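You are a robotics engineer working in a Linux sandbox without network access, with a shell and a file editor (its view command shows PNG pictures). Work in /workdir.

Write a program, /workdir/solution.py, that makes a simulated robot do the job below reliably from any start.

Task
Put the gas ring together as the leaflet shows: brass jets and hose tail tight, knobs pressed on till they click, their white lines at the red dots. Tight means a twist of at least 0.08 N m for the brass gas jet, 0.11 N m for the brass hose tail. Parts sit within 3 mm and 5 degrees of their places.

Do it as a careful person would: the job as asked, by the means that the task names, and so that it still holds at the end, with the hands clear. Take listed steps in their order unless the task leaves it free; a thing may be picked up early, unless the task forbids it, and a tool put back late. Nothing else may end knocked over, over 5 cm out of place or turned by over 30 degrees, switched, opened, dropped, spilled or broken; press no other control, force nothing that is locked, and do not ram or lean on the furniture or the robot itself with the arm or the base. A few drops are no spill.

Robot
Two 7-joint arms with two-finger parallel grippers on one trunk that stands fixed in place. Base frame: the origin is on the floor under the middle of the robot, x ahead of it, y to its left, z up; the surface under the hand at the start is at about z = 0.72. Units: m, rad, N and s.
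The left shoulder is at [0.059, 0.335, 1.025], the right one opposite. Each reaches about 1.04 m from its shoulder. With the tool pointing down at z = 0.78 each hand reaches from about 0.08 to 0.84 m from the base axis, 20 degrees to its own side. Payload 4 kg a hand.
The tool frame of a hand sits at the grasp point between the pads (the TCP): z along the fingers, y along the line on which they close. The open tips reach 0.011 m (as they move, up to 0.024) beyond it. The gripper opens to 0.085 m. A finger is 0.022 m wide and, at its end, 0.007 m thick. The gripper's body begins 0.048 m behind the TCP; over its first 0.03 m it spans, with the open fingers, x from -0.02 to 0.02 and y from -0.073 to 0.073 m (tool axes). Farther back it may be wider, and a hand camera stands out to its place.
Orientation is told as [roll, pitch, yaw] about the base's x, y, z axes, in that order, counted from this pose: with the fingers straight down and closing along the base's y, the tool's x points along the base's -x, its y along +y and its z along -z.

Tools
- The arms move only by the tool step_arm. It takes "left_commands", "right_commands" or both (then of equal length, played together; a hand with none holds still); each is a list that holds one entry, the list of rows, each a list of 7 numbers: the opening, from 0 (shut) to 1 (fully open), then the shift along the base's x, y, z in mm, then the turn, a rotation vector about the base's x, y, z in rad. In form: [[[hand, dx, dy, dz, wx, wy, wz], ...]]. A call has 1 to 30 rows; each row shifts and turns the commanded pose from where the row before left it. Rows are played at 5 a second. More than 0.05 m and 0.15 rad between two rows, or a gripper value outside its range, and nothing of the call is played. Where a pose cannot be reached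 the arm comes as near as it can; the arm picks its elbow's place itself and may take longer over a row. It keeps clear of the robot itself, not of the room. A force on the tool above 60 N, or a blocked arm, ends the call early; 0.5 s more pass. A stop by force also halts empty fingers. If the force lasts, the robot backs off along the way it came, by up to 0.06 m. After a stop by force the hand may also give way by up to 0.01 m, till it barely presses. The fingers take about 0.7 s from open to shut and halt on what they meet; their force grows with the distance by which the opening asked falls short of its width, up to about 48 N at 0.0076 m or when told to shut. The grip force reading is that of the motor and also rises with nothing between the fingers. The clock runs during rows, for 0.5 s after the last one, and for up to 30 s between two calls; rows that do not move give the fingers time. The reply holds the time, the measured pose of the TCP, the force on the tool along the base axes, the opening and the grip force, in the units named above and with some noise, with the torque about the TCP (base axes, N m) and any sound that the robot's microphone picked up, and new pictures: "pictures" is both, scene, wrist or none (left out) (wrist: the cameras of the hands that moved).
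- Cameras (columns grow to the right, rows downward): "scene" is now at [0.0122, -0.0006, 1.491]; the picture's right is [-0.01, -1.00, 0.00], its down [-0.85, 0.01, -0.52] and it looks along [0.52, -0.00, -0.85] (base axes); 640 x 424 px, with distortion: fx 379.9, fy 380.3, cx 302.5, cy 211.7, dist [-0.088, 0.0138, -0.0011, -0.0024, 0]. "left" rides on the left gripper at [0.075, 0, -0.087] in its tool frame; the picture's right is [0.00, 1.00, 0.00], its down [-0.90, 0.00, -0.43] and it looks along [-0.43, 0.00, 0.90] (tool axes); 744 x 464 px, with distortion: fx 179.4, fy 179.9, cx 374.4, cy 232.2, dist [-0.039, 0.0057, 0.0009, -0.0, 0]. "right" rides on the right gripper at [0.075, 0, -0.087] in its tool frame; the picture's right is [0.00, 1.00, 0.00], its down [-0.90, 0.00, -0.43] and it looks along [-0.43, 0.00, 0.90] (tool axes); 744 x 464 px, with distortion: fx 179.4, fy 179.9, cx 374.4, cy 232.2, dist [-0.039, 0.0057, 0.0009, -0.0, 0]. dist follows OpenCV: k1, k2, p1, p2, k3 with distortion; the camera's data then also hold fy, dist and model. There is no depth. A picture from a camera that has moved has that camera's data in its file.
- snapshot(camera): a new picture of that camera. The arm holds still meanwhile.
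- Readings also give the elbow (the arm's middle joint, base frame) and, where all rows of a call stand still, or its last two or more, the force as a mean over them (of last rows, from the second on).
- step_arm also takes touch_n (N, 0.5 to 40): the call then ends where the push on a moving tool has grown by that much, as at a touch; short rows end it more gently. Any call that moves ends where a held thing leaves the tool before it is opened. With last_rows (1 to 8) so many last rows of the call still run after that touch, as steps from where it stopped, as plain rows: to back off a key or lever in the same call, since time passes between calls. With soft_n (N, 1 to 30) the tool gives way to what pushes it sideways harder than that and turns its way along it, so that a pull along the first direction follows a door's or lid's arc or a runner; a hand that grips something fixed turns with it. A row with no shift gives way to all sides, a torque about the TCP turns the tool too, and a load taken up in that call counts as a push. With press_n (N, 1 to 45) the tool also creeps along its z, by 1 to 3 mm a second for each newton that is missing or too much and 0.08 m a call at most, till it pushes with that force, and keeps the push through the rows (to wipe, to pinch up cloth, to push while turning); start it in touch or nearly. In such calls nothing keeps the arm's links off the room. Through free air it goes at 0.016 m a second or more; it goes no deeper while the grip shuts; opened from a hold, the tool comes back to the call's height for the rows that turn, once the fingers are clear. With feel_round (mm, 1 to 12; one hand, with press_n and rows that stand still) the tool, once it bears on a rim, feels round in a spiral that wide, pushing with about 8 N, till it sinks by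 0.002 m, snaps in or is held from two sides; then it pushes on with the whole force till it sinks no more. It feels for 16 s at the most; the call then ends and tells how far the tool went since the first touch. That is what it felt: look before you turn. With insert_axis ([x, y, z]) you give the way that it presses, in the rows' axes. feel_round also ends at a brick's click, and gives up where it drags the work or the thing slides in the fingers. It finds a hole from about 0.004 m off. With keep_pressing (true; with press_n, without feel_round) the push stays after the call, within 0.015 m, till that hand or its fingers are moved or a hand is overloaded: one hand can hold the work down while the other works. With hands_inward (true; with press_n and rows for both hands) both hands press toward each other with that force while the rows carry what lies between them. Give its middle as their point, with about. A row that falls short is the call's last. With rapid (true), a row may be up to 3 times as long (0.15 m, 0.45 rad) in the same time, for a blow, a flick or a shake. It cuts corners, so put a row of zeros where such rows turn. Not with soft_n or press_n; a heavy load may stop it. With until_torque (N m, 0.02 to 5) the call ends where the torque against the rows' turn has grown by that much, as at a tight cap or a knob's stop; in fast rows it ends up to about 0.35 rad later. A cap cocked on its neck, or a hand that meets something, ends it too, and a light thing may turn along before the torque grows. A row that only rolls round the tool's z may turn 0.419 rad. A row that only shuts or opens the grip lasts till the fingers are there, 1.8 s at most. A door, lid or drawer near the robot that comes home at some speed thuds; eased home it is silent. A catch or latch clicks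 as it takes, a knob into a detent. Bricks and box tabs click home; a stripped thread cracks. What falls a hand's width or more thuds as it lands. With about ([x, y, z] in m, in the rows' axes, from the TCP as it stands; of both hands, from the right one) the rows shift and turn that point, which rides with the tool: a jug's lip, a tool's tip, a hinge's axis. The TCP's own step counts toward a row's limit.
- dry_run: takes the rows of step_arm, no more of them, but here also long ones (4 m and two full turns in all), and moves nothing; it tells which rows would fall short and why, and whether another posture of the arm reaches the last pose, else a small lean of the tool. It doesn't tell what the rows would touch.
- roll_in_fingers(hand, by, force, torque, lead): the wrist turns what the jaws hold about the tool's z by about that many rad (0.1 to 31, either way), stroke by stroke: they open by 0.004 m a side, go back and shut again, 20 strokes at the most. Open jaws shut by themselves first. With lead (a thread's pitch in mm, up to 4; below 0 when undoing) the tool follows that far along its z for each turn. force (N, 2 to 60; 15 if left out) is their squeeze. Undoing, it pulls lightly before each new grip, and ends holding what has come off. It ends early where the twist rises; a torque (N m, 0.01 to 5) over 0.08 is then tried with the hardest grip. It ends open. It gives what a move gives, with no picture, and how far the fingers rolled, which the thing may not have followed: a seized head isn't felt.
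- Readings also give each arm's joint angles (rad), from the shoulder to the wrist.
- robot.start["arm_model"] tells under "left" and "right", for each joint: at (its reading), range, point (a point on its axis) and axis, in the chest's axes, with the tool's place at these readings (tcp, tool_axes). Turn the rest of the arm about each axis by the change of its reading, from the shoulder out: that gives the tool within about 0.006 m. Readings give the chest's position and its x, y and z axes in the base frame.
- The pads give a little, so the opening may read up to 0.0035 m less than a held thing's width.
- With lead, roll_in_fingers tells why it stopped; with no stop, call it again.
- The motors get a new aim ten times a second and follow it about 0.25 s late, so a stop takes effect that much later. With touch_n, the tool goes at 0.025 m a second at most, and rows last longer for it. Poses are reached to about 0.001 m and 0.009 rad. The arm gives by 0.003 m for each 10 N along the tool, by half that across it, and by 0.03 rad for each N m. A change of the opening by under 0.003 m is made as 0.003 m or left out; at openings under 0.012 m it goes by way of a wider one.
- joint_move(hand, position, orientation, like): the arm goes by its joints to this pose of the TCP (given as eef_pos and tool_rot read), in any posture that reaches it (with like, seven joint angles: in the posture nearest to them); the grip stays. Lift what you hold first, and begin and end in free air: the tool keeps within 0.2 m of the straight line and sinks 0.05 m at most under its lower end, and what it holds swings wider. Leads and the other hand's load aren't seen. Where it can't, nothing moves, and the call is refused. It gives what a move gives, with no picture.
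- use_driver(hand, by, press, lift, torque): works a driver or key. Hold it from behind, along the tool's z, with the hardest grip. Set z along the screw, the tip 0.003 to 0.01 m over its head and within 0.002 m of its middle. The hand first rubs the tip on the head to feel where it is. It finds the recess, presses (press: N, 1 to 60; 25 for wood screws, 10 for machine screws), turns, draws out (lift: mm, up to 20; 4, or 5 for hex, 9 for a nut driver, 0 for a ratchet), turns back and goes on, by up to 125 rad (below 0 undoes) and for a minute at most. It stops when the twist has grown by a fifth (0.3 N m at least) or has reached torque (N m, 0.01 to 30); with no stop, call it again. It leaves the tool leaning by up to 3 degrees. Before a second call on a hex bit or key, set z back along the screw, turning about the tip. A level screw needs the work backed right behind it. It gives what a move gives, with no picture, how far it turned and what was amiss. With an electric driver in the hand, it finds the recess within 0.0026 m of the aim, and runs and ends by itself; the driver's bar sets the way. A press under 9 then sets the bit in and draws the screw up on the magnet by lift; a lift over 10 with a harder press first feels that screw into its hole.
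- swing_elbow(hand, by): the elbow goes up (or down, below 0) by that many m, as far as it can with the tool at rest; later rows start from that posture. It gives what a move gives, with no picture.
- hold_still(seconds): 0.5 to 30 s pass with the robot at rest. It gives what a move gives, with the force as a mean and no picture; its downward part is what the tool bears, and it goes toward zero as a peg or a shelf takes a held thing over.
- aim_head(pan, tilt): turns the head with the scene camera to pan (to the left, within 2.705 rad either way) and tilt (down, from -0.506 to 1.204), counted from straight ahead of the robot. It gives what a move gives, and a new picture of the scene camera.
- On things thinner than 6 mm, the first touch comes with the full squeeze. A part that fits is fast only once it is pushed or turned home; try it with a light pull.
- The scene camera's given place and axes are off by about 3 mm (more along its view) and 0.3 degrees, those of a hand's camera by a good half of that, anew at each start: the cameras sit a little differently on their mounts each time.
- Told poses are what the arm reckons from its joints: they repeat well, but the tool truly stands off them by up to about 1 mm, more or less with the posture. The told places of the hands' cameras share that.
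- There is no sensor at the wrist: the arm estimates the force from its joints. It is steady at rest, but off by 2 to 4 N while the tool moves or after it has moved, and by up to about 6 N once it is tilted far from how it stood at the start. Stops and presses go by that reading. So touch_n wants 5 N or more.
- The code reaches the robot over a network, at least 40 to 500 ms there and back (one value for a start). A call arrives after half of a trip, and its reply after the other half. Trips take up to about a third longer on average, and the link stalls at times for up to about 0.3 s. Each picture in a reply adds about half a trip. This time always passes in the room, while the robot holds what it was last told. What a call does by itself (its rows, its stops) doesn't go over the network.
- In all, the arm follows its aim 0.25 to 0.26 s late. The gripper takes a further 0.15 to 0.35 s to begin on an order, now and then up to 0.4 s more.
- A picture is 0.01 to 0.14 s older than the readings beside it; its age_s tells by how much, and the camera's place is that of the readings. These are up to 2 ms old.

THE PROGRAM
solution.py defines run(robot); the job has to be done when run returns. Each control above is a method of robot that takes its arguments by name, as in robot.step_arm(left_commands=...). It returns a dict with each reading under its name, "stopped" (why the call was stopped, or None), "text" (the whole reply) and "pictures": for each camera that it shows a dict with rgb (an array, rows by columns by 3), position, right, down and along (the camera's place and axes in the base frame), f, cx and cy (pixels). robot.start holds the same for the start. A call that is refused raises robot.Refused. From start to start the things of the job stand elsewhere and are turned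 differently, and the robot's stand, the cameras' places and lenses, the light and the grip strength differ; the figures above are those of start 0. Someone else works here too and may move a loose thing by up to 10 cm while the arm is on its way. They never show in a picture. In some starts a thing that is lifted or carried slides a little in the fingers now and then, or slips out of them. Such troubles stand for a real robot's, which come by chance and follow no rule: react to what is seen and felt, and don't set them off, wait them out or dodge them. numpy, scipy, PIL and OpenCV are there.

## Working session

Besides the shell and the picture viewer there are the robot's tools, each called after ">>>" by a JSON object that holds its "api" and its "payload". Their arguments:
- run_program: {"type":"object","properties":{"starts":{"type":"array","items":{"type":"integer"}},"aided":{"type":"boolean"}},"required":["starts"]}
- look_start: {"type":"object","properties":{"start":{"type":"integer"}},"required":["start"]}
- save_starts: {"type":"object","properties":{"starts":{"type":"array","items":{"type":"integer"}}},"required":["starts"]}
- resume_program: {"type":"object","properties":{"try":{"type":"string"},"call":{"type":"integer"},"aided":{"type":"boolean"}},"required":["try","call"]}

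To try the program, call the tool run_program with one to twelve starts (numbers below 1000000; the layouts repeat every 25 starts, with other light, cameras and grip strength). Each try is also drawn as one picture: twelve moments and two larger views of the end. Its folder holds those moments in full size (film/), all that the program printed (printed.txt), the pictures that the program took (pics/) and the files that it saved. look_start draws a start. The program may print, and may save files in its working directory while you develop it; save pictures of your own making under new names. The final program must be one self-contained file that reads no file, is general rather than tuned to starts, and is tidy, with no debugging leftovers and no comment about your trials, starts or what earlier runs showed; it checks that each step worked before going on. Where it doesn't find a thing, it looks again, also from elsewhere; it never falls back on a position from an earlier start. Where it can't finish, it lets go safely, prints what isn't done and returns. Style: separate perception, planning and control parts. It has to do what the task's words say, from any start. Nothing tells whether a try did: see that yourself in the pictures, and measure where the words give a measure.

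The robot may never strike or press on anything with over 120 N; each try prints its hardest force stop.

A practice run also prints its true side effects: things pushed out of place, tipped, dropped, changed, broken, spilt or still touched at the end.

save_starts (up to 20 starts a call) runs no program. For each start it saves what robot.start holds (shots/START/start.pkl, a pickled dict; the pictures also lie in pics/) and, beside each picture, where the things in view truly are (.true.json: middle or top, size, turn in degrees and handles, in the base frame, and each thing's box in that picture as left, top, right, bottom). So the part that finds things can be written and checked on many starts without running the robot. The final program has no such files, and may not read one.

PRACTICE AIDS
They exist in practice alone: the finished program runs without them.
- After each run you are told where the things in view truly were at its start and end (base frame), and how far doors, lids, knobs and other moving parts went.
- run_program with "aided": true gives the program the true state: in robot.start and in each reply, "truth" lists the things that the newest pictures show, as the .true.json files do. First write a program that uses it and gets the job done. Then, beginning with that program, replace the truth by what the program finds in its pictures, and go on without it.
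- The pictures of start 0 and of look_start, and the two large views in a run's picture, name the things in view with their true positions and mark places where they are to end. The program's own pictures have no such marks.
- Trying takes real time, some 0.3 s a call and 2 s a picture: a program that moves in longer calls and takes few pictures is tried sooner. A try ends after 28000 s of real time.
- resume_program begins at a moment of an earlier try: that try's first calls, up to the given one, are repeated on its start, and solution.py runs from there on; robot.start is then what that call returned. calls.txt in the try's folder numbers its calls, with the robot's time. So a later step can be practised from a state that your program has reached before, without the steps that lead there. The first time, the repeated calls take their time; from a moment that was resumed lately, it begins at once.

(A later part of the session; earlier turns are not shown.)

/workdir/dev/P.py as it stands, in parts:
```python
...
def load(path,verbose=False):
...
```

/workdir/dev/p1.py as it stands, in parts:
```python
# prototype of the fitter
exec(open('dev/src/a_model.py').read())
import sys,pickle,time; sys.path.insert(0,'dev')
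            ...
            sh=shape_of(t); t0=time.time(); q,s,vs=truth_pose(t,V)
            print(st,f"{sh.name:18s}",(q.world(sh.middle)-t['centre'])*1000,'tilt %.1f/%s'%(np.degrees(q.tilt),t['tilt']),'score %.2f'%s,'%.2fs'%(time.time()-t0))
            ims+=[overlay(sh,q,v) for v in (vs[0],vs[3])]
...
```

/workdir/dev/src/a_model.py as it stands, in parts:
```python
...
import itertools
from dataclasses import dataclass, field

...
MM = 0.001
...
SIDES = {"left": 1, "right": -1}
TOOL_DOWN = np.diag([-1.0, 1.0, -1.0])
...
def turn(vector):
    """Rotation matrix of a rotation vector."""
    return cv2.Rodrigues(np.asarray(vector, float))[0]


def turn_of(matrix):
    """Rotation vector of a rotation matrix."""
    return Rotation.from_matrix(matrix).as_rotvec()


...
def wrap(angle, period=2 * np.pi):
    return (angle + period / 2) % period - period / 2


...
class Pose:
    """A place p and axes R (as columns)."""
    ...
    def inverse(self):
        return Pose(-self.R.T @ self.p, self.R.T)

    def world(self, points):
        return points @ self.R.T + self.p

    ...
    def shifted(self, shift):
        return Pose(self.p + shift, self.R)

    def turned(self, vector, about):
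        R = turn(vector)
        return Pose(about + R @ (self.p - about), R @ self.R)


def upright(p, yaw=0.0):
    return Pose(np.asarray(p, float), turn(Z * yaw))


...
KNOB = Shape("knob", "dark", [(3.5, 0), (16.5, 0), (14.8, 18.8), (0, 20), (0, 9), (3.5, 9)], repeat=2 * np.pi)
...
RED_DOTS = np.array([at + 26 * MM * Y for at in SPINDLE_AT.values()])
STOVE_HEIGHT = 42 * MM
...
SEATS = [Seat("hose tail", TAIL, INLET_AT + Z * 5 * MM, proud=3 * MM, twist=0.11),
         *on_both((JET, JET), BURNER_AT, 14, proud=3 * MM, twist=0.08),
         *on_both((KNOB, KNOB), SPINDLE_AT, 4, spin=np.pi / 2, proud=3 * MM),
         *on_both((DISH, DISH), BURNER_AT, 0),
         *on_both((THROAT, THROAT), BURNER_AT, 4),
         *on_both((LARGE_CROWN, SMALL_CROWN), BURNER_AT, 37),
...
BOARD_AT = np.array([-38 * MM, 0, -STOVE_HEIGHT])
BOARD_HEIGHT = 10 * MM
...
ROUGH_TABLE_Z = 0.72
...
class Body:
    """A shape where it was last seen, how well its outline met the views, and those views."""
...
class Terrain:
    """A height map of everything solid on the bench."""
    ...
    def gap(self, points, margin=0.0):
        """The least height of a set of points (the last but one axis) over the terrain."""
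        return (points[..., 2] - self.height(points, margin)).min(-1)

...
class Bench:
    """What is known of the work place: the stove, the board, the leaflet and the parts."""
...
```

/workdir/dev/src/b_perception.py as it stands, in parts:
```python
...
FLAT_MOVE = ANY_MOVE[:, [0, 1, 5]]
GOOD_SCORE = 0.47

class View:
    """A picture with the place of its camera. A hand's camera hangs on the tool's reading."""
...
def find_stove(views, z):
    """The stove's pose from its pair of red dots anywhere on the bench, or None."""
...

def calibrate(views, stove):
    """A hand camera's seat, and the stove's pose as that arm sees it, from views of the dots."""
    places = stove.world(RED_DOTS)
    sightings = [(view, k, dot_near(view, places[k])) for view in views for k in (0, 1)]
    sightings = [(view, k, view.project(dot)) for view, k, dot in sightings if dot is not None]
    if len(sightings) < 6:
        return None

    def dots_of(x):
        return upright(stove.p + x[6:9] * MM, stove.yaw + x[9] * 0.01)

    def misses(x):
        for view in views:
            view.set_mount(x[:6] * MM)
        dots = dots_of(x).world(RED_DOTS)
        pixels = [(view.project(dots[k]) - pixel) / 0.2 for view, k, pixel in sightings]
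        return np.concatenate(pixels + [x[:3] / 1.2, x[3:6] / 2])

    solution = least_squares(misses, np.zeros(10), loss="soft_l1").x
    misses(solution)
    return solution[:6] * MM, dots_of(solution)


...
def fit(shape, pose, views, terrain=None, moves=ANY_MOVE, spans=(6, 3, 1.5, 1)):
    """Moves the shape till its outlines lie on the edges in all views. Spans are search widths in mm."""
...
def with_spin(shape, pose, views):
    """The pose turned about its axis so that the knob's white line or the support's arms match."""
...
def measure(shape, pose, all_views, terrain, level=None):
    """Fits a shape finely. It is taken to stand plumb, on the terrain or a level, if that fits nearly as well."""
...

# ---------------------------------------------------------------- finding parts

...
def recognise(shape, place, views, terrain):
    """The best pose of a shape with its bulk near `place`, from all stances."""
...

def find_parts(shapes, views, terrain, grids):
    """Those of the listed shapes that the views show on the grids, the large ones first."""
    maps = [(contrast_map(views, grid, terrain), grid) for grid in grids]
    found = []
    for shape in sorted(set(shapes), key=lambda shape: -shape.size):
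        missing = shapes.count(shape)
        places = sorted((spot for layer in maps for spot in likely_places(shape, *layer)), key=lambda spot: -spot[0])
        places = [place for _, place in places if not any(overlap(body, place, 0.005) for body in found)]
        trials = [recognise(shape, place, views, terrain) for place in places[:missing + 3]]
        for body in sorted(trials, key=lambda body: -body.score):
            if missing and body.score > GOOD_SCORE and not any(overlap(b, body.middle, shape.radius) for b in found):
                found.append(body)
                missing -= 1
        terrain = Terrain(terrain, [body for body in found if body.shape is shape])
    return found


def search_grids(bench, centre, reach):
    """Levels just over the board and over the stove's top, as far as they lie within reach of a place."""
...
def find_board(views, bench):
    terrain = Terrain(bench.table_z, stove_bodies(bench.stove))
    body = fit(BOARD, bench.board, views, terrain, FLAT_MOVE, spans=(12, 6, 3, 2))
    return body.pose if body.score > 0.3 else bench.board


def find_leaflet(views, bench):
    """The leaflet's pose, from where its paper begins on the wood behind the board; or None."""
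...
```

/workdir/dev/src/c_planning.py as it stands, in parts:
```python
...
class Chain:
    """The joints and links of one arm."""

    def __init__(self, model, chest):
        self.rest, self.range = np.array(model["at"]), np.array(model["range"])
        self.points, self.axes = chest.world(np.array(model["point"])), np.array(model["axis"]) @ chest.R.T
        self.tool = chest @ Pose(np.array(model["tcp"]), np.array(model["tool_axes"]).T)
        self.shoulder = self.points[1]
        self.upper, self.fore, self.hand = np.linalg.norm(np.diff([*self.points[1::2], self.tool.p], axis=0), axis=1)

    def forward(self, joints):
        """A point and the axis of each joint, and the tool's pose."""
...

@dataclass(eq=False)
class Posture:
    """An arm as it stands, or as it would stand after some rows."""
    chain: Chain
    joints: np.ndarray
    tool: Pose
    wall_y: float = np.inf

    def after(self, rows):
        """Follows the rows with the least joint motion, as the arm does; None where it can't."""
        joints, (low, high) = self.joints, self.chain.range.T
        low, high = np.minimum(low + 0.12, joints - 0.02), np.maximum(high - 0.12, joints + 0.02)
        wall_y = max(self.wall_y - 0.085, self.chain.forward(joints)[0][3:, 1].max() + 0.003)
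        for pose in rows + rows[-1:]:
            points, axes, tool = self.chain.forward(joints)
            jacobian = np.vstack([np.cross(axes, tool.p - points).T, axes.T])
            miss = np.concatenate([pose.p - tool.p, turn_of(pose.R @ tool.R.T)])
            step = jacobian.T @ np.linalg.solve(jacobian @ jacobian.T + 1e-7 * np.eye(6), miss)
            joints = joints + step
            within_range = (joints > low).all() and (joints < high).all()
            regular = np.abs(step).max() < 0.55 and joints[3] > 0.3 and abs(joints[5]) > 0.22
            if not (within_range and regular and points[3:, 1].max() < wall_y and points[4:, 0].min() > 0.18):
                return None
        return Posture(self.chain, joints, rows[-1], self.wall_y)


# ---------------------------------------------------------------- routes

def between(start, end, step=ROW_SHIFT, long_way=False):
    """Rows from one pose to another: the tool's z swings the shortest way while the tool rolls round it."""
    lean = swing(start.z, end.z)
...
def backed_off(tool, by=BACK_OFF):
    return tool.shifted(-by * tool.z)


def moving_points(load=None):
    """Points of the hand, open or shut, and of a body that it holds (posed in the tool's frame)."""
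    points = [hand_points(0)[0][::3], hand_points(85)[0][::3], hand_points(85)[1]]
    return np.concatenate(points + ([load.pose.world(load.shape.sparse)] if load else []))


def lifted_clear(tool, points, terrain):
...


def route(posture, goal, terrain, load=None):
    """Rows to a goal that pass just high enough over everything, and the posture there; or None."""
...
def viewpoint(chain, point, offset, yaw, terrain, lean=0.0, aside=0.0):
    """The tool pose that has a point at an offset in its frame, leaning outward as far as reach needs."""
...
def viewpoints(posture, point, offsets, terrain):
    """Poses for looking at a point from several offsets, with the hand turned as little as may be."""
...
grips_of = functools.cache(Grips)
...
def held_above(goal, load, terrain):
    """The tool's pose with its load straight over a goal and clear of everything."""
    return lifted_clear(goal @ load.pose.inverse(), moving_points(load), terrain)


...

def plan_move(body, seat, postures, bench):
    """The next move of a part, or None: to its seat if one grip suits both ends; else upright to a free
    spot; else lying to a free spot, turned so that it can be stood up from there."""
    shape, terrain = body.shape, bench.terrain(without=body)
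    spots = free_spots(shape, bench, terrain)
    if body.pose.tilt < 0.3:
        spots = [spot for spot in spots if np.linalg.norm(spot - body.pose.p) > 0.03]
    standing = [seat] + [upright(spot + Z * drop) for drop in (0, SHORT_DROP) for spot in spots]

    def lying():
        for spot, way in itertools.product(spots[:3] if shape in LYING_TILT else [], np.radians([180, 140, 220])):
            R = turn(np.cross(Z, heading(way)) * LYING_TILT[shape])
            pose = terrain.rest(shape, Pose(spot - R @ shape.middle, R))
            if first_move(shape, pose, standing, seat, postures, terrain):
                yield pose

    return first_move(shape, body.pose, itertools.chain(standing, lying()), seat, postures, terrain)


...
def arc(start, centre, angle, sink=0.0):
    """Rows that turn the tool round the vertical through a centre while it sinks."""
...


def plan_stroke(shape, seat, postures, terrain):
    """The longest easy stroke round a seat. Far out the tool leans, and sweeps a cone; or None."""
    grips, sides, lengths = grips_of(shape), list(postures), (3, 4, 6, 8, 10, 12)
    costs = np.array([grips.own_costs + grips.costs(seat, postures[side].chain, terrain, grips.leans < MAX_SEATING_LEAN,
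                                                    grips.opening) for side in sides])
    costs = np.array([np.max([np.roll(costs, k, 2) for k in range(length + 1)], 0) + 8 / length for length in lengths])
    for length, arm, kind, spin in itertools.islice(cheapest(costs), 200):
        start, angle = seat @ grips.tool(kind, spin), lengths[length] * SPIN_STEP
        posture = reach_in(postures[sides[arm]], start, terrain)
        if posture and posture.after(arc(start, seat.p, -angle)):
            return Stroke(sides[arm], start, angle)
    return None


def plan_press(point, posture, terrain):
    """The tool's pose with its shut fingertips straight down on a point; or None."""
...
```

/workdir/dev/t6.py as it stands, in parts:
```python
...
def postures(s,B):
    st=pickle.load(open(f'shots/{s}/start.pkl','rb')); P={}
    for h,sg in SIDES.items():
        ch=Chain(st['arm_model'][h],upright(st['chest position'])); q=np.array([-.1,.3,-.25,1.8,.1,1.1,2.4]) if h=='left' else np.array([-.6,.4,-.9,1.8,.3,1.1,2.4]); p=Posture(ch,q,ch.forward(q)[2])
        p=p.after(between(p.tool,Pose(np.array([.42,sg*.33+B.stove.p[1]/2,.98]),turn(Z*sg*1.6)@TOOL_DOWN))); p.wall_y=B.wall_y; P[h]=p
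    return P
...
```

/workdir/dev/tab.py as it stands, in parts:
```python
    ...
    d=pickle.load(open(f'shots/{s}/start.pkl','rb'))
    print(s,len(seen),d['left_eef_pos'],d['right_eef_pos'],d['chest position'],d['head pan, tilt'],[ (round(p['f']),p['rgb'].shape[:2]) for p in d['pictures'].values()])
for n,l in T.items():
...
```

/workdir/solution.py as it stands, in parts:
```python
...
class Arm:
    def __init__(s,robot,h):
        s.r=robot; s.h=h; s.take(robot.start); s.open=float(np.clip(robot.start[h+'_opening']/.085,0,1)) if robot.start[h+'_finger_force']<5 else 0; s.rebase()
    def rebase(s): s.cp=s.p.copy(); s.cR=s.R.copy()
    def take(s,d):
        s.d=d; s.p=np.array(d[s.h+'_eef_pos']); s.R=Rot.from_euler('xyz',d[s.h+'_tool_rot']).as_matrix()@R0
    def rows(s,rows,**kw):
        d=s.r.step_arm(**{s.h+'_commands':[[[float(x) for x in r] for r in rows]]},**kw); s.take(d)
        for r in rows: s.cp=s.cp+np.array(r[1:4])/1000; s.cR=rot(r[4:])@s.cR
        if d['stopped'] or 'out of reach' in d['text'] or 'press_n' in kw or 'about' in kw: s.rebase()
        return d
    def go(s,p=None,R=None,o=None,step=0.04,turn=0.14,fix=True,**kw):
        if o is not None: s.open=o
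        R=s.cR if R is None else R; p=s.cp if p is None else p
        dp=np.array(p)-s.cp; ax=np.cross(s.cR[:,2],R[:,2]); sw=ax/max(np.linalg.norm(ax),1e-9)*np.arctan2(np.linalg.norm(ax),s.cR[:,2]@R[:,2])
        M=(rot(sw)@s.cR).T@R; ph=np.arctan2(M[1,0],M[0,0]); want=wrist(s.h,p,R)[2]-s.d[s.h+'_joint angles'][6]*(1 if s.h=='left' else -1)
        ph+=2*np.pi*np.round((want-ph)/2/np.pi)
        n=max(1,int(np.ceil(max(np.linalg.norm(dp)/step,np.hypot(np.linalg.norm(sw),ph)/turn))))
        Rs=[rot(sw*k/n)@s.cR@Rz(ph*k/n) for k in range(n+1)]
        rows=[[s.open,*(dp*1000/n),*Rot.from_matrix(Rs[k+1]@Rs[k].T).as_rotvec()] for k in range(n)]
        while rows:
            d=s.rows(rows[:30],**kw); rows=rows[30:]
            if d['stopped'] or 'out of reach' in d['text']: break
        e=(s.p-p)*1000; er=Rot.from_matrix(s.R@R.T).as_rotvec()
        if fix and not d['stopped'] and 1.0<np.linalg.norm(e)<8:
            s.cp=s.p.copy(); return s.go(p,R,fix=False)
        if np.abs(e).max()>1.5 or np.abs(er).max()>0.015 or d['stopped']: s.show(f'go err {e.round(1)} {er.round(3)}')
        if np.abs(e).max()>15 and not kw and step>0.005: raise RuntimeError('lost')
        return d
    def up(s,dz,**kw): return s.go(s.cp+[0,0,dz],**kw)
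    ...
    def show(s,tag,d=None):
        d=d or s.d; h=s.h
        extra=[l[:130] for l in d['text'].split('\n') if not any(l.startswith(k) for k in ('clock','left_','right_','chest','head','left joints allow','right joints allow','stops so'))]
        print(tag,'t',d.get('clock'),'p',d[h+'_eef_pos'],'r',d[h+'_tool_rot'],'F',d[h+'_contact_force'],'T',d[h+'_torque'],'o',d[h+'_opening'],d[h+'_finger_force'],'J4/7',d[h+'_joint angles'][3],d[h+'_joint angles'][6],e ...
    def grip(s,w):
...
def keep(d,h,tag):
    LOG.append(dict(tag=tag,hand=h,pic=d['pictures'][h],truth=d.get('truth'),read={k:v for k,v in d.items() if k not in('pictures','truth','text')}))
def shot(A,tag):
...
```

```bash
cd /workdir && python - <<'E'
c=open('dev/src/c_planning.py').read()
i=c.index('@dataclass(eq=False)\nclass Posture'); j=c.index('# ---------------------------------------------------------------- routes')
c=c[:i]+'''@dataclass(eq=False)
class Posture:
    """An arm as it stands, or as it would stand after some rows. It keeps `reserve` rad from its limits."""
    chain: Chain
    joints: np.ndarray
    tool: Pose
    wall_y: float
    reserve: float

    def after(self, rows):
        """Follows the rows with the least joint motion, as the arm does; None where it can't."""
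        joints, (low, high) = self.joints, self.chain.range.T + [[self.reserve], [-self.reserve]]
        low[3] += 0.13
        low, high = np.minimum(low, joints - 0.02), np.maximum(high, joints + 0.02)
        least_bend = min(0.1 + self.reserve, 0.9 * abs(joints[5]))
        wall_y = max(self.wall_y - 0.075 - 0.1 * self.reserve, self.chain.forward(joints)[0][3:, 1].max() + 0.003)
        for pose in rows + rows[-1:]:
            points, axes, tool = self.chain.forward(joints)
            jacobian = np.vstack([np.cross(axes, tool.p - points).T, axes.T])
            miss = np.concatenate([pose.p - tool.p, turn_of(pose.R @ tool.R.T)])
            step = jacobian.T @ np.linalg.solve(jacobian @ jacobian.T + 1e-7 * np.eye(6), miss)
            joints = joints + step
            within_range = (joints > low).all() and (joints < high).all()
            regular = np.abs(step).max() < 0.8 - self.reserve and abs(joints[5]) > least_bend
            if not (within_range and regular and points[3:, 1].max() < wall_y and points[4:, 0].min() > 0.18):
                return None
        return replace(self, joints=joints, tool=rows[-1])


'''+c[j:]
open('dev/src/c_planning.py','w').write(c)
a=open('dev/src/a_model.py').read()
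a=a.replace("from dataclasses import dataclass, field","from dataclasses import dataclass, field, replace")
open('dev/src/a_model.py','w').write(a)
t=open('dev/t6.py').read().replace("p=Posture(ch,q,ch.forward(q)[2])","p=Posture(ch,q,ch.forward(q)[2],9,0.05)").replace("p.wall_y=B.wall_y;","p.wall_y=B.wall_y; p.reserve=.2;")
open('dev/t6.py','w').write(t)

b=open('dev/src/b_perception.py').read()
i=b.index('# ---------------------------------------------------------------- finding parts')
b=b[:i]+'''def confirm(body, view, terrain):
    """The body measured anew with one more close view, or None if that view doesn't show it there."""
    shape = body.shape
    seen = fit(shape, body.pose, [view], terrain, FLAT_MOVE, spans=(4, 2, 1, 1))
    if seen.score < FAIR_SCORE or np.linalg.norm(seen.middle - body.middle) > 0.004:
        return None
    views = body.views + [view]
    if abs(body.pose.z[2]) > 0.9999:
        return Body(shape, with_spin(shape, seen.pose, views), seen.score, views)
    return measure(shape, body.pose, views, terrain)


def see_load(load, view):
    """A held body as the hand's camera sees it, in the tool's frame. It can only slide along the pads."""
    x, y, z = view.tool.R.T
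    moves = np.array([[*x, 0, 0, 0], [*z, 0, 0, 0], [0, 0, 0, *y]]).T
    seen = fit(load.shape, view.tool @ load.pose, [view], moves=moves)
    return Body(load.shape, view.tool.inverse() @ seen.pose, seen.score)


'''+b[i:]
b=b.replace("GOOD_SCORE = 0.47","GOOD_SCORE, FAIR_SCORE = 0.47, 0.4")
open('dev/src/b_perception.py','w').write(b)
E
cat > dev/src/d_control.py <<'E'


# ======================================================================================
# Control
# ======================================================================================

FULL_OPENING = 0.085
MAX_ROWS = 30
PLANNING_RESERVE, MOVING_RESERVE = 0.2, 0.06
SEAT_TOLERANCE = 2 * MM


class Hindered(Exception):
    """A move didn't go as planned."""


class Arm:
    """One arm. Every move starts from the tool's measured pose, so errors don't add up."""

    def __init__(self, robot, side):
        self.robot, self.side, start = robot, side, robot.start
        self.chain = Chain(start["arm_model"][side], Pose(np.array(start["chest position"]), np.array(start["chest axes"]).T))
        self.mount, self.bias = np.zeros(6), np.zeros(3)
        self.wall_y, self.load = np.inf, None
        self.read(start)
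        self.asked = self.opening

    def read(self, reply):
        self.reply = reply
        place, angles, self.joints, self.force, self.torque, self.opening, self.squeeze = (
            np.array(reply[f"{self.side}_{name}"]) for name in
            ("eef_pos", "tool_rot", "joint angles", "contact_force", "torque", "opening", "finger_force"))
        self.tool = Pose(place - self.bias, Rotation.from_euler("xyz", angles).as_matrix() @ TOOL_DOWN)

    def posture(self, reserve=PLANNING_RESERVE):
        return Posture(self.chain, self.joints, self.tool, self.wall_y, reserve)

    def play(self, poses, still=0, look=False, **options):
        """Plays a row for each pose, then some still ones. Returns why it was stopped, or None."""
        hand = float(np.clip(self.asked / FULL_OPENING, 0, 1))
        rows = [[hand, *((b.p - a.p) / MM).tolist(), *turn_of(b.R @ a.R.T).tolist()]
                for a, b in zip([self.tool] + poses, poses)] + [[hand] + [0.0] * 6] * still
        for first in range(0, len(rows), MAX_ROWS):
            if look and first + MAX_ROWS >= len(rows):
                options["pictures"] = "wrist"
            self.read(self.robot.step_arm(**{f"{self.side}_commands": [rows[first:first + MAX_ROWS]]}, **options))
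            if self.reply["stopped"]:
                break
        return self.reply["stopped"]

    def view(self):
        return View(self.reply["pictures"][self.side], self.tool, float(self.opening), self.mount)

    def move(self, poses, look=False):
        """Plays rows through free air."""
        stopped = self.play(poses, still=2 * look, look=look)
        if stopped or np.linalg.norm(self.tool.p - poses[-1].p) > 0.015:
            raise Hindered(stopped or "the arm fell short")

    def go(self, goal):
        self.move(between(self.tool, goal))

    def travel(self, goal, terrain, opening=None, look=False):
        """Goes to a pose over everything that stands on the bench; returns the view from there if asked."""
        way = route(self.posture(MOVING_RESERVE), goal, terrain, self.load)
        if not way:
            self.raise_elbow()
            way = route(self.posture(MOVING_RESERVE), goal, terrain, self.load)
        if not way:
            raise Hindered("the arm has no way there")
        self.asked = self.asked if opening is None else opening
        self.move(way[0], look)
        return self.view() if look else None

    def raise_elbow(self):
        try:
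            self.read(self.robot.swing_elbow(hand=self.side, by=0.2))
        except self.robot.Refused:
            pass

    def grip(self, opening):
        self.asked = opening
        self.play([], still=1)

    def holds(self, width):
        return self.squeeze > 12 and -0.004 < self.opening - width < 0.003

    def feel_toward(self, goal, step, force):
        """Goes straight toward a pose till it touches something. Returns how much of the way is left."""
        for _ in range(3):
            before = self.force
            stopped = self.play(between(self.tool, goal, step), touch_n=force)
            if not stopped or np.linalg.norm(self.force - before) > 0.6 * force:
                break
        return np.linalg.norm(goal.p - self.tool.p)

    def reach(self, tool):
        """Slides the open fingers in along their length; the short second leg takes out the first one's error."""
        if self.feel_toward(backed_off(tool, 0.01), 0.01, 9) > 0.004 or self.feel_toward(tool, 0.004, 8) > 0.002:
            raise Hindered("the fingers met something on their way in")

    def take(self, body, hold):
        """Grips a body with the tool at `hold` in the body's frame."""
        tool = body.pose @ hold
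        self.reach(tool)
        self.grip(0)
        if not self.holds(grips_of(body.shape).width):
            raise Hindered("the fingers didn't close on the part")
        miss = tool.inverse() @ self.tool
        along_pads = Pose(miss.p * (1, 0, 1), turn(turn_of(miss.R) * Y))
        self.load = Body(body.shape, (hold @ along_pads).inverse())

    def set_down(self, goal, terrain, seek):
        """Lowers the load to a goal. If it lands too high and `seek` is set, feels round for the hole."""
        tool = goal @ self.load.pose.inverse()
        first_contact = max(-terrain.gap(goal.world(self.load.shape.sparse), 0.003), 0)
        self.feel_toward(tool.shifted(Z * (first_contact + 0.004)), 0.01, 8)
        self.feel_toward(tool.shifted(-Z * 0.002), 0.002, 5)
        if seek and self.tool.p[2] - tool.p[2] > SEAT_TOLERANCE:
            self.play([], still=2, press_n=8, feel_round=3, insert_axis=[0, 0, -1])
        return self.tool.p[2] - tool.p[2]

    def let_go(self, opening):
        self.grip(opening)
        self.load = None
        self.go(backed_off(self.tool))

    def screw(self, stroke, centre, width, twist):
        """Turns a threaded part, stroke by stroke, till it resists with this twist. Tells whether it did."""
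        self.reach(stroke.start)
        running = []
        for _ in range(int(5 * 2 * np.pi / stroke.angle)):
            self.grip(0)
            if not self.holds(width):
                return False
            self.play(arc(self.tool, centre, -stroke.angle, sink=0.002), still=2)
            running.append(self.torque[2])
            if running[-1] - np.median(running[:3]) > twist:
                return True
            self.grip(width + 0.006)
            self.move(arc(stroke.start.turned(-Z * stroke.angle, centre), centre, stroke.angle))
        return False

    def press(self, top, home_z):
        """Pushes down on a part's top with the shut fingertips. Tells whether it clicked."""
        self.feel_toward(top.shifted(Z * 0.004), 0.01, 9)
        self.feel_toward(top.shifted(-Z * 0.006), 0.002, 5)
        for _ in range(12):
            self.play([self.tool.shifted(-Z * 0.002), self.tool.shifted(-Z * 0.004)], still=2)
            if "heard" in self.reply["text"]:
                return True
            if self.force[2] > 50:
                break
        return False
E
cat > dev/src/e_job.py <<'E'


# ======================================================================================
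# Job
# ======================================================================================

MAX_MOVES = 9
# Where a point is to lie in the tool's frame for a wide view, for calibration, and for a close pair of views.
WIDE_VIEW = np.array([0.03, 0, 0.14])
DOT_VIEW = np.array([0.03, 0, 0.075])
CLOSE_VIEWS = np.array([(0.045, -0.07, 0.05), (0.045, 0.07, 0.05)])


class Unfinished(Exception):
    """The job can't go on."""


class Job:
    def __init__(self, robot):
        self.arms = {side: Arm(robot, side) for side in SIDES}
        self.working = set(SIDES)
        self.bench = None
        self.done = []

    # ------------------------------------------------------------ sharing the bench between the arms

    def terrain(self):
        """The bench's height map; till the parts are found, a level that nothing rises above."""
        known = self.bench and self.bench.loose + self.bench.fitted
        return self.bench.terrain() if known else Terrain(ROUGH_TABLE_Z + 0.08)

    def park(self, side):
        sign, middle = SIDES[side], self.bench.board.p[1] if self.bench else 0
        pose = Pose(np.array([0.4, sign * 0.34 + middle / 2, 0.98]), turn(Z * sign * np.radians(100)) @ TOOL_DOWN)
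        self.arms[side].travel(pose, self.terrain())
        self.working.discard(side)

    def use(self, side):
        """The arm of that side, with the other one out of its way."""
        for other in self.working - {side}:
            self.park(other)
        self.working.add(side)
        return self.arms[side]

    def postures(self):
        return {side: arm.posture() for side, arm in self.arms.items()}

    def side_for(self, point):
        """The arm that is at work if it has the point in easy reach, else the nearer one."""
        return min(SIDES, key=lambda side: np.linalg.norm(self.arms[side].chain.shoulder - point) - 0.1 * (side in self.working))

    # ------------------------------------------------------------ looking

    def look_from(self, arm, poses, opening):
        views, terrain = [], self.terrain()
        for pose in poses:
            if route(arm.posture(MOVING_RESERVE), pose, terrain):
                views.append(arm.travel(pose, terrain, opening, look=True))
        return views

    def look_at(self, point, offsets, side=None):
        arm = self.use(side or self.side_for(point))
        return self.look_from(arm, viewpoints(arm.posture(), point, offsets, self.terrain()), None)

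    def locate_stove(self):
        """The stove's rough pose, from the first pictures or else from over the bench."""
        z = ROUGH_TABLE_Z + BOARD_HEIGHT + STOVE_HEIGHT
        stove = find_stove([arm.view() for arm in self.arms.values()], z)
        for x, y in itertools.product((0.6, 0.5, 0.7), (0.08, -0.08, 0.22, -0.22)):
            stove = stove or find_stove(self.look_at(np.array([x, y, z]), [WIDE_VIEW], "left" if y > 0 else "right"), z)
        if not stove:
            raise Unfinished("the stove isn't in sight")
        return stove

    def calibrate_arm(self, side):
        """Views the red dots from all round. Returns those views and the stove's pose as this arm sees it."""
        arm, sign, stove = self.use(side), SIDES[side], self.bench.stove
        tour = np.radians([(20, 28, 50), (20, 0, 0), (110, 0, 0), (200, 0, 0), (280, 0, 0), (190, 22, -20)])
        poses = [viewpoint(arm.chain, stove.world(RED_DOTS.mean(0)), DOT_VIEW, sign * yaw, self.terrain(), lean, sign * aside)
                 for yaw, lean, aside in tour]
        views = self.look_from(arm, poses, FULL_OPENING)
        result = calibrate(views, stove)
        if not result:
            raise Hindered("the red dots aren't where they were")
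        arm.mount, stove = result
        return views, stove

    def sweep(self, side):
        """Wide views over one half of the bench."""
        arm, sign, poses = self.use(side), SIDES[side], []
        for row, (x, lean) in enumerate(((0.165, 25), (0.035, 10), (-0.125, 0))):
            for y in (0.07, 0.23, 0.39)[::-1 if row % 2 else 1]:
                point = self.bench.board.p + (x, sign * y, 0)
                poses.append(viewpoint(arm.chain, point, WIDE_VIEW, sign * np.radians(25), self.terrain(), np.radians(lean)))
        return self.look_from(arm, poses, 0)

    def survey(self):
        """Calibrates both cameras, then finds the stove, the board, the leaflet and the parts."""
        left, right = self.arms.values()
        bench = self.bench = Bench(self.locate_stove())
        left.wall_y = right.wall_y = bench.wall_y
        left.raise_elbow()
        self.park("left")
        stove = self.calibrate_arm("right")[1]
        views, bench.stove = self.calibrate_arm("left")
        bench.board = bench.stove @ upright(BOARD_AT)
        right.bias = stove.p - bench.stove.p
        right.read(right.reply)
        views += self.sweep("left") + self.sweep("right")
        bench.board = find_board(views, bench)
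        bench.leaflet = find_leaflet(views, bench)
        shapes = [seat.shape for seat in SEATS]
        bench.loose = find_parts(shapes, views, bench.terrain(), search_grids(bench, bench.board.p, 1))

    def inspect(self, body, level=None):
        """Measures a body from two close views. Tells whether it is there."""
        views = self.look_at(body.middle, CLOSE_VIEWS)
        terrain = self.bench.terrain(without=body)
        seen = measure(body.shape, body.pose, views, terrain, level)
        if level is None and (seen.pose.tilt > 0.01 or seen.score < GOOD_SCORE):
            other = recognise(body.shape, body.pose.world(body.shape.bulk), views + body.views, terrain)
            seen = max(seen, measure(body.shape, other.pose, views, terrain), key=lambda body: body.score)
        if seen.score > FAIR_SCORE:
            body.pose, body.score, body.views = seen.pose, seen.score, views
        return seen.score > FAIR_SCORE

    def search(self, shape, near=None):
        """Finds a part that isn't where it should be: round about its last place, else anywhere."""
        bench, found = self.bench, []
        if near is not None:
            centre = np.array([np.clip(near[0], 0.52, 0.8), near[1], bench.board.p[2]])
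            views = [view for x, y in ((-1, -1), (-1, 1), (1, 1), (1, -1))
                     for view in self.look_at(centre + (0.06 * x, 0.07 * y, 0), [WIDE_VIEW], self.side_for(centre))]
            found = find_parts([shape], views, bench.terrain(), search_grids(bench, near, 0.13 + shape.size))
        if not found:
            views = self.sweep("left") + self.sweep("right")
            found = find_parts([shape], views, bench.terrain(), search_grids(bench, bench.board.p, 1))
        if not found:
            raise Unfinished(f"a {shape.name} can't be found")
        bench.loose += found
        return found[0]

    def find_again(self, body):
        self.bench.loose.remove(body)
        return self.search(body.shape, body.middle)

    # ------------------------------------------------------------ handling

    def carry(self, body, move):
        """Takes a part to the move's goal. Tells whether it was still there to be taken."""
        arm, grips, terrain = self.use(move.side), grips_of(body.shape), self.bench.terrain(without=body)
        view = arm.travel(backed_off(body.pose @ move.hold), self.terrain(), grips.opening, look=True)
        seen = confirm(body, view, terrain)
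        if not seen:
            return False
        body.pose, body.views = seen.pose, []
        arm.take(body, move.hold)
        arm.go(lifted_clear(arm.tool, moving_points(arm.load), terrain))
        view = arm.travel(held_above(move.goal, arm.load, terrain), terrain, look=True)
        see_load(arm.load, view)
        arm.set_down(move.goal, terrain, seek=move.to_seat)
        body.pose = arm.tool @ arm.load.pose
        arm.let_go(grips.release)
        return True

    def sits_on(self, body, seat):
        miss = seat.pose(self.bench.stove, seat.proud).inverse() @ body.pose
        spin = wrap(miss.yaw, body.shape.repeat) if body.shape.repeat else 0
        return np.linalg.norm(miss.p) < 2.5 * MM and max(miss.tilt, abs(spin)) < np.radians(4)

    def tighten(self, body, seat):
        pose, terrain = seat.pose(self.bench.stove), self.bench.terrain(without=body)
        stroke = plan_stroke(body.shape, pose, self.postures(), terrain)
        if not stroke:
            raise Unfinished(f"no arm can turn the {seat.name}")
        arm, grips = self.use(stroke.side), grips_of(body.shape)
        arm.travel(backed_off(stroke.start), self.terrain(), grips.opening)
        tight = arm.screw(stroke, pose.p, grips.width, 1.5 * seat.twist)
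        arm.let_go(grips.release)
        return tight

    def press_home(self, body, seat):
        top = seat.pose(self.bench.stove, seat.proud).world(Z * body.shape.height)
        arm = self.use(self.side_for(top))
        tool = plan_press(top, arm.posture(), self.terrain())
        arm.travel(backed_off(tool, 0.03), self.terrain(), 0)
        clicked = arm.press(tool, 0)
        arm.go(backed_off(tool, 0.05))
        return clicked

    def fit_part(self, seat):
        """Brings a part to its seat, by way of other places if need be, and fastens it there."""
        bench = self.bench
        parts = [body for body in bench.loose if body.shape is seat.shape] or [self.search(seat.shape)]
        body = max(parts, key=lambda body: body.pose.p[1] * np.sign(seat.at[1]))
        if body.pose.tilt > 0.01 and not self.inspect(body):
            body = self.find_again(body)
        for _ in range(MAX_MOVES):
            goal = seat.pose(bench.stove, seat.proud)
            move = plan_move(body, goal, self.postures(), bench)
            if not move:
                raise Unfinished(f"no arm can take the {seat.name} as it lies")
            if not self.carry(body, move) or not self.inspect(body, goal.p[2] if move.to_seat else None):
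                body = self.find_again(body)
            elif self.sits_on(body, seat):
                fasten = self.tighten if seat.twist else self.press_home
                if not seat.proud or fasten(body, seat):
                    body.pose = seat.pose(bench.stove)
                    bench.loose.remove(body)
                    bench.fitted.append(body)
                    return
                raise Unfinished(f"the {seat.name} won't fasten")
        raise Unfinished(f"the {seat.name} won't go in its place")

    def work(self):
        self.survey()
        for seat in SEATS:
            self.fit_part(seat)
            self.done.append(seat)

    def clear_hands(self):
        for side in list(self.working):
            self.park(side)


def run(robot):
    job = Job(robot)
    try:
        job.work()
        print("The gas ring is put together.")
    except (Unfinished, Hindered) as reason:
        print(f"Stopped, because {reason}. Not fitted:", ", ".join(seat.name for seat in SEATS if seat not in job.done))
    job.clear_hands()
E
cat > dev/hooks.py <<'E'


# ======================= development hooks =======================
import pickle as _pk, time as _tm, traceback as _tb, os as _os
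np.set_printoptions(precision=1, suppress=True, linewidth=220)
_S = dict(job=None, clock=0, truth=[], views=[], calls=0)
_LOG = open('log.txt', 'w')
def _p(*a, loud=False):
    line = f"[{_S['calls']} {_S['clock']:.0f}] " + ' '.join(str(x) for x in a)
    _LOG.write(line + '\n'); _LOG.flush()
    if loud: print(line)
_PLAIN = ('clock', 'left_', 'right_', 'chest', 'head pan', 'left joints allow', 'right joints allow', 'stops so')
class _Robot:
    def __init__(s, r): s._r = r; s.start = r.start; s.Refused = r.Refused
    def __getattr__(s, n):
        f = getattr(s._r, n)
        def call(**kw):
            d = f(**kw); _S['calls'] += 1; _S['clock'] = d.get('clock', _S['clock'])
            if d.get('truth') and d.get('pictures'): _S['truth'] = d['truth']
            h = kw.get('hand') or ('left' if 'left_commands' in kw else 'right')
            ex = [l[:200] for l in d['text'].split('\n') if l and not l.startswith(_PLAIN)]
            o = {k: (len(v[0]) if k.endswith('commands') else v) for k, v in kw.items()}
            if h + '_eef_pos' in d:
                _p('   ', n, o, np.array(d[h + '_eef_pos']) * 1000, d[h + '_tool_rot'], 'F', d[h + '_contact_force'], 'T', d[h + '_torque'], 'o', d[h + '_opening'], d[h + '_finger_force'], 'q', d[h + '_joint angles'], '!' + str(d['stopped']) if d['stopped'] else '', ex or '')
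            return d
        return call
def _true(body):
    l = [t for t in _S['truth'] if body.shape.name in t['name'] and 'size' in t]
    if not l: return ''
    t = min(l, key=lambda t: np.linalg.norm(body.middle - t['centre']))
    s = f"TRUE err {(body.middle - t['centre']) * 1000} tilt {t['tilt']} z {t['foot_top_z']}"
    if body.shape.repeat: s += ' spinerr %.0f' % np.degrees(wrap(body.pose.yaw - np.radians(t['yaw'] + (180 if body.shape is KNOB else 45)), body.shape.repeat))
    return s
def _d(b): return 'None' if b is None else f"{b.shape.name} {b.middle * 1000} tilt {np.degrees(b.pose.tilt):.0f} yaw {np.degrees(b.pose.yaw):.0f} score {b.score:.2f} {_true(b)}"
def _wrap(owner, name, after=None, before=None):
    f = owner[name] if isinstance(owner, dict) else getattr(owner, name)
    def g(*a, **k):
        if before: before(*a, **k)
        try: r = f(*a, **k)
        except Exception as e:
            _p('EXC in', name, repr(e)); raise
        if after: after(r, *a, **k)
        return r
    if isinstance(owner, dict): owner[name] = g
    else: setattr(owner, name, g)
_G = globals()
def _tilt(t): return round(float(np.degrees(np.arccos(np.clip(-t.z[2], -1, 1)))))
def _keep(v, arm):
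    v.n = len(_S['views'])
    _S['views'].append(dict(call=_S['calls'], side=arm.side, pic={k: x for k, x in arm.reply['pictures'][arm.side].items() if k != 'rgb'}, tool=(arm.tool.p, arm.tool.R), opening=float(arm.opening), mount=arm.mount, truth=_S['truth']))
_wrap(Arm, 'view', _keep)
def _vs(b): return [v.n for v in b.views]
_wrap(_G, 'calibrate', lambda r, *a: _p('calibrate', r and (r[0] * 1000, r[1].p * 1000, round(np.degrees(r[1].yaw), 2))))
_wrap(_G, 'find_parts', lambda r, sh, *a: (_p('find_parts', len(r), 'of', len(sh), loud=len(r) != 15), [_p('  ', _d(b)[:90]) for b in r]))
_wrap(_G, 'confirm', lambda r, b, v, t: _p('confirm view', v.n, _d(r), 'moved', r and (r.middle - b.middle) * 1000, loud=r is None))
_wrap(_G, 'plan_move', lambda m, b, *a: _p('plan', b.shape.name, m and (m.side, _tilt(b.pose @ m.hold), _tilt(m.goal @ m.hold), 'seat' if m.to_seat else (m.goal.p * 1000, round(np.degrees(m.goal.tilt))))))
_wrap(_G, 'plan_stroke', lambda k, *a: _p('stroke', k and (k.side, _tilt(k.start), round(np.degrees(k.angle)))))
_wrap(_G, 'see_load', lambda r, l, v: _p('see_load view', v.n, 'shift', (r.middle - l.middle) * 1000, 'turn', np.degrees(turn_of(r.pose.R @ l.pose.R.T)), 'score %.2f' % r.score, 'expected:', _true(Body(l.shape, v.tool @ l.pose))))
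_wrap(Job, 'inspect', lambda r, j, b, *a: _p('inspect', r, _vs(b), _d(b), loud=not r))
_wrap(Job, 'sits_on', lambda r, j, b, s: _p('sits_on', s.name, r, (s.pose(j.bench.stove, s.proud).inverse() @ b.pose).p * 1000))
_wrap(Arm, 'set_down', lambda r, *a, **k: _p('set_down high by %.1f' % (r * 1000)))
_wrap(Arm, 'screw', lambda r, *a: _p('screw', r, loud=not r))
_wrap(Arm, 'press', lambda r, *a: _p('press', r, loud=not r))
_wrap(Job, 'search', None, lambda j, s, near=None: _p('SEARCH', s.name, near, loud=True))
def _pose(p): return p and (p.p, p.R)
def _state(j):
    b = j.bench
    return dict(stove=_pose(b.stove), board=_pose(b.board), leaflet=_pose(b.leaflet), loose=[(x.shape.name, _pose(x.pose)) for x in b.loose], fitted=[(x.shape.name, _pose(x.pose)) for x in b.fitted],
                arms={h: (a.mount, a.bias, a.joints, _pose(a.tool)) for h, a in j.arms.items()}, done=[s.name for s in j.done], working=set(j.working), call=_S['calls'])
_STATES = []
def _step(j, s):
    _p('=====', s.name); _STATES.append(_state(j))
_wrap(Job, 'fit_part', None, _step)
_wrap(Job, '__init__', lambda r, j, *a: _S.update(job=j))
_run = run
def run(robot):
    try: _run(_Robot(robot))
    except Exception: _p(_tb.format_exc(), loud=True)
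    _p('end; cpu %.0f' % _tm.process_time(), loud=True)
    _pk.dump(dict(views=_S['views'], states=_STATES, model=robot.start.get('arm_model')), open('log.pkl', 'wb'))
E
cat > dev/build.sh <<'E'
#!/bin/sh
# build.sh [hooks]
cd /workdir; cat dev/src/*.py > solution.py; [ -n "$1" ] && cat "$@" >> solution.py; python -c "import ast;ast.parse(open('solution.py').read())"; wc -l solution.py
E
chmod +x dev/build.sh; dev/build.sh dev/hooks.py; python -m pyflakes solution.py 2>/dev/null | head; cd /tmp && python -c "exec(open('/workdir/solution.py').read())"; cd /workdir; python dev/t6.py 1 4 | sed 's/ | /|/g; s/, /,/g'
```

```text
1641 solution.py
1 4s tail:r1>14@[-56,0,14]T106,r61>45@[-73,0,5]T0,l19>19 ~l28/90|jet:l0>0 ~l0/180|jet:r10>10 ~r10/90|knob:l0>0|knob:r0>0|ring:l38>38|ring:l38>38|throat:l19>19|throat:r19>19|crown:r28>28|crown:l19>19|cap:l0>0|cap:r10>10|support:l8>10|support:r0>0
4 4s tail:l23>0@[-56,0,14]T106,l53>53@[-73,0,5]T0,r19>19 ~r28/90|jet:l10>10 ~l19/120|jet:r0>0 ~r0/180|knob:r19>10|knob:r0>0|ring:r38>38|ring:r38>38|throat:l19>19|throat:r19>19|crown:r19>19|crown:l28>28|cap:l10>10|cap:r3>28@[-73,0,0]T0,r0>0|support:l0>0|support:r8>0
```

>>> {"api": "run_program", "payload": {"starts": [2], "aided": true}}

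```text
start 2: the program ran to its end; ended at 674 s after 272 calls; force stops 0; side effects: none; picture: runs/012_start2/film.png
truly, at the start (base frame, m): burner drip ring middle [0.568, 0.418, 0.737], turned -90.0 degrees; burner throat middle [0.791, 0.281, 0.749], turned 66.0 degrees; large flame crown middle [0.675, -0.197, 0.736], turned -90.0 degrees; large burner cap middle [0.576, 0.289, 0.737], turned -3.0 degrees; round pan support middle [0.748, 0.427, 0.763], turned 64.0 degrees; burner drip ring middle [0.552, -0.37, 0.737], turned -93.0 degrees; burner throat middle [0.79, -0.193, 0.749], turned 0.0 degrees; small flame crown middle [0.675, 0.283, 0.736], turned -90.0 degrees; small burner cap middle [0.581, -0.228, 0.737], turned -36.0 degrees; round pan support middle [0.723, -0.319, 0.763], turned -90.0 degrees; brass gas jet middle [0.516, 0.089, 0.739], turned 104.0 degrees; gas ring knob middle [0.52, 0.19, 0.74], turned -25.0 degrees; brass gas jet middle [0.539, -0.112, 0.739], turned -84.0 degrees; gas ring knob middle [0.53, -0.159, 0.74], turned -109.0 degrees; brass hose tail middle [0.543, 0.043, 0.748], turned -90.0 degrees; table gas ring middle [0.693, 0.043, 0.761], turned -90.0 degrees
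truly, at the end (base frame, m): burner drip ring middle [0.568, 0.418, 0.737], turned -90.0 degrees; burner throat middle [0.791, 0.281, 0.749], turned 66.0 degrees; large flame crown middle [0.675, -0.197, 0.736], turned -90.0 degrees; large burner cap middle [0.576, 0.289, 0.737], turned -3.0 degrees; round pan support middle [0.748, 0.427, 0.763], turned 64.0 degrees; burner drip ring middle [0.552, -0.37, 0.737], turned -93.0 degrees; burner throat middle [0.79, -0.193, 0.749], turned 0.0 degrees; small flame crown middle [0.675, 0.283, 0.736], turned -90.0 degrees; small burner cap middle [0.581, -0.228, 0.737], turned -36.0 degrees; round pan support middle [0.723, -0.319, 0.763], turned -90.0 degrees; brass gas jet middle [0.717, 0.14, 0.795], turned 117.0 degrees; gas ring knob middle [0.618, 0.091, 0.786], turned -93.0 degrees; brass gas jet middle [0.717, -0.054, 0.797], turned 95.0 degrees; gas ring knob middle [0.53, -0.159, 0.74], turned -109.0 degrees; brass hose tail middle [0.773, 0.043, 0.795], turned 175.0 degrees
Stopped, because the left knob won't go in its place. Not fitted: left knob, right knob, left drip ring, right drip ring, left burner throat, right burner throat, left large flame crown, right small flame crown, left large burner cap, right small burner cap, left pan support, right pan support
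[272 674] end; cpu 34
```

```bash
cd /workdir
ls runs/012_start2 | head; grep -v '^\[[0-9]* [0-9]*\]     ' runs/012_start2/log.txt | cut -c1-230 | head -70
```

```text
calls.txt
film
film.png
log.pkl
log.txt
pics
printed.txt
solution.py
[8 25] calibrate (array([ 0.6,  1. , -1.6, -0.2,  0.6,  0.5]), array([692.8,  42.7, 772.6]), np.float64(0.06))
[15 50] calibrate (array([ 0.1, -0.3, -0.7, -0.4, -0.4,  0.4]), array([693.1,  42.6, 772.2]), np.float64(-0.12))
[34 98] find_parts 15 of 15
[34 98]    pan support [ 722.7 -319.6  763.2] tilt 0 yaw 45 score 0.66 TRUE err [-0.3 -0.6  0.2] tilt
[34 98]    pan support [748.2 427.3 763.2] tilt 0 yaw 20 score 0.60 TRUE err [0.2 0.3 0.2] tilt 0 z [
[34 98]    drip ring [ 551.7 -371.2  737.7] tilt 0 yaw -1 score 0.63 TRUE err [-0.3 -1.2  0.7] tilt 0
[34 98]    drip ring [568.3 418.2 737.7] tilt 0 yaw -1 score 0.61 TRUE err [0.3 0.2 0.7] tilt 0 z [0.
[34 98]    large flame crown [ 674.6 -197.8  736.2] tilt 0 yaw 1 score 0.63 TRUE err [-0.4 -0.8  0.2]
[34 98]    large burner cap [576.2 289.1 737.7] tilt 0 yaw -1 score 0.64 TRUE err [0.2 0.1 0.7] tilt 
[34 98]    burner throat [790.8 281.  749.2] tilt 0 yaw -2 score 0.65 TRUE err [-0.2 -0.   0.2] tilt 
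[34 98]    burner throat [ 789.3 -193.7  749.2] tilt 0 yaw 1 score 0.60 TRUE err [-0.7 -0.7  0.2] til
[34 98]    small flame crown [675.2 283.  736.2] tilt 0 yaw 3 score 0.62 TRUE err [0.2 0.  0.2] tilt 
[34 98]    small burner cap [ 580.7 -229.   737.7] tilt 0 yaw -2 score 0.58 TRUE err [-0.3 -1.   0.7]
[34 98]    hose tail [543.2  42.9 748.2] tilt 0 yaw -2 score 0.68 TRUE err [ 0.2 -0.1  0.2] tilt 0 z 
[34 98]    knob [ 529.7 -159.7  740.2] tilt 0 yaw 71 score 0.73 TRUE err [-0.3 -0.7  0.2] tilt 0 z [0
[34 98]    knob [520.2 190.1 740.2] tilt 0 yaw 154 score 0.67 TRUE err [0.2 0.1 0.2] tilt 0 z [0.73, 
[34 98]    gas jet [ 538.6 -112.5  739.2] tilt 0 yaw 2 score 0.77 TRUE err [-0.4 -0.5  0.2] tilt 0 z 
[34 98]    gas jet [516.2  89.  739.2] tilt 0 yaw 4 score 0.71 TRUE err [ 0.2 -0.   0.2] tilt 0 z [0.
[34 98] ===== hose tail
[34 98] plan hose tail ('left', 19, 19, 'seat')
[36 126] confirm view 32 hose tail [543.2  42.1 748.2] tilt 0 yaw -5 score 0.60 TRUE err [ 0.2 -0.9  0.2] tilt 0 z [0.73, 0.766] moved [ 0.  -0.7  0. ]
[41 136] see_load view 33 shift [ 2.3  0.  -2.2] turn [-0.   0.6 -0. ] score 0.50 expected: TRUE err [-0.6  0.7  0.5] tilt 1 z [0.804, 0.84]
[46 153] set_down high by -0.8
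[50 160] inspect True [34, 35] hose tail [773.1  43.1 798.2] tilt 0 yaw -45 score 0.71 TRUE err [0.1 0.1 0.2] tilt 0 z [0.78, 0.816]
[50 160] sits_on hose tail True [-2.   0.7  0. ]
[50 160] stroke ('left', 28, 90)
[91 266] screw True
[93 269] ===== left gas jet
[93 269] plan gas jet ('left', 0, 0, 'seat')
[94 272] confirm view 36 gas jet [516.4  88.2 739.2] tilt 0 yaw 1 score 0.64 TRUE err [ 0.4 -0.8  0.2] tilt 0 z [0.73, 0.748] moved [ 0.2 -0.8  0. ]
[99 282] see_load view 37 shift [ 10.2   0.  -12.2] turn [ -0.  -29.4   0. ] score 0.63 expected: TRUE err [ 0.5  0.5 -0.1] tilt 0 z [0.813, 0.831]
[102 287] set_down high by -0.1
[106 294] inspect True [38, 39] gas jet [717.3 139.7 798.2] tilt 0 yaw 14 score 0.67 TRUE err [ 0.3 -0.3  0.2] tilt 0 z [0.789, 0.807]
[106 294] sits_on left gas jet True [0.  0.2 0. ]
[106 294] stroke ('left', 0, 180)
[131 383] screw True
[133 385] ===== right gas jet
[133 385] plan gas jet ('right', 10, 10, 'seat')
[135 394] confirm view 40 gas jet [ 539.1 -113.   739.2] tilt 0 yaw 1 score 0.62 TRUE err [ 0.1 -1.   0.2] tilt 0 z [0.73, 0.748] moved [ 0.5 -0.5  0. ]
[140 405] see_load view 41 shift [  9.5   0.  -12. ] turn [  0. -19.  -0.] score 0.46 expected: TRUE err [ 0.7 -0.5  0.2] tilt 1 z [0.814, 0.832]
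[143 410] set_down high by -0.0
[147 417] inspect True [42, 43] gas jet [717.5 -55.1 798.2] tilt 0 yaw 92 score 0.62 TRUE err [ 0.5 -1.1  0.2] tilt 0 z [0.789, 0.807]
[147 417] sits_on right gas jet True [ 0.6 -0.6  0. ]
[147 417] stroke ('right', 10, 90)
[160 449] screw True
[162 452] ===== left knob
[162 452] plan knob ('left', 0, 0, 'seat')
[164 459] confirm view 44 knob [520.4 189.5 740.2] tilt 0 yaw 154 score 0.52 TRUE err [ 0.4 -0.5  0.2] tilt 0 z [0.73, 0.75] spinerr -1 moved [ 0.2 -0.5  0. ]
[169 470] see_load view 45 shift [ 10.3  -0.  -11.6] turn [  0.  -31.1   0. ] score 0.44 expected: TRUE err [ 0.8  0.2 -0.3] tilt 0 z [0.803, 0.824] spinerr -2
[171 474] set_down high by -2.1
[175 481] inspect True [46, 47] knob [617.6  91.2 786.2] tilt 1 yaw 92 score 0.55 TRUE err [-0.4  0.2  0.2] tilt 0 z [0.776, 0.796] spinerr 1
[175 481] sits_on left knob False [ 0.1  0.7 -3. ]
[175 481] plan knob ('left', 1, 0, 'seat')
[176 484] confirm view 48 knob [617.6  91.2 786.1] tilt 1 yaw 92 score 0.54 TRUE err [-0.4  0.2  0.1] tilt 0 z [0.776, 0.796] spinerr 1 moved [ 0.  -0.1 -0.1]
[181 493] see_load view 49 shift [ 3.9  0.  -3.7] turn [ -0.  -18.9   0. ] score 0.49 expected: TRUE err [ 0.1  0.4 -0.4] tilt 1 z [0.807, 0.827] spinerr 1
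[183 497] set_down high by -1.7
[187 505] inspect True [50, 51] knob [618.5  90.8 786.2] tilt 1 yaw 90 score 0.56 TRUE err [ 0.5 -0.2  0.2] tilt 0 z [0.776, 0.796] spinerr 1
[187 505] sits_on left knob False [-0.4 -0.2 -2.9]
[187 505] plan knob ('left', 1, 0, 'seat')
[188 508] confirm view 52 knob [618.5  90.6 786.2] tilt 1 yaw 90 score 0.52 TRUE err [ 0.5 -0.4  0.2] tilt 0 z [0.776, 0.796] spinerr 1 moved [-0.  -0.2  0. ]
[193 517] see_load view 53 shift [ 0.5 -0.  -1.7] turn [-0.   2.6 -0. ] score 0.48 expected: TRUE err [ 0.7 -0.1 -0.1] tilt 1 z [0.805, 0.825] spinerr 2
[195 521] set_down high by -2.2
[199 528] inspect True [54, 55] knob [618.2  91.1 786.5] tilt 1 yaw 88 score 0.58 TRUE err [0.2 0.1 0.5] tilt 0 z [0.776, 0.796] spinerr 1
[199 528] sits_on left knob False [-0.   0.1 -2.7]
[199 528] plan knob ('left', 1, 0, 'seat')
[200 531] confirm view 56 knob [618.2  91.1 786.4] tilt 1 yaw 88 score 0.54 TRUE err [0.2 0.1 0.4] tilt 0 z [0.776, 0.796] spinerr 1 moved [ 0.  -0.  -0.1]
[205 541] see_load view 57 shift [  9.7  -0.  -11.1] turn [ -0.  -32.6  -0. ] score 0.58 expected: TRUE err [ 0.7 -0.2 -0.3] tilt 1 z [0.805, 0.826] spinerr 1
[207 546] set_down high by -1.7
[211 553] inspect True [58, 59] knob [617.9  91.3 786. ] tilt 1 yaw 89 score 0.59 TRUE err [-0.1  0.3  0. ] tilt 0 z [0.776, 0.796] spinerr 1
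[211 553] sits_on left knob False [ 0.2  0.4 -3.1]
```

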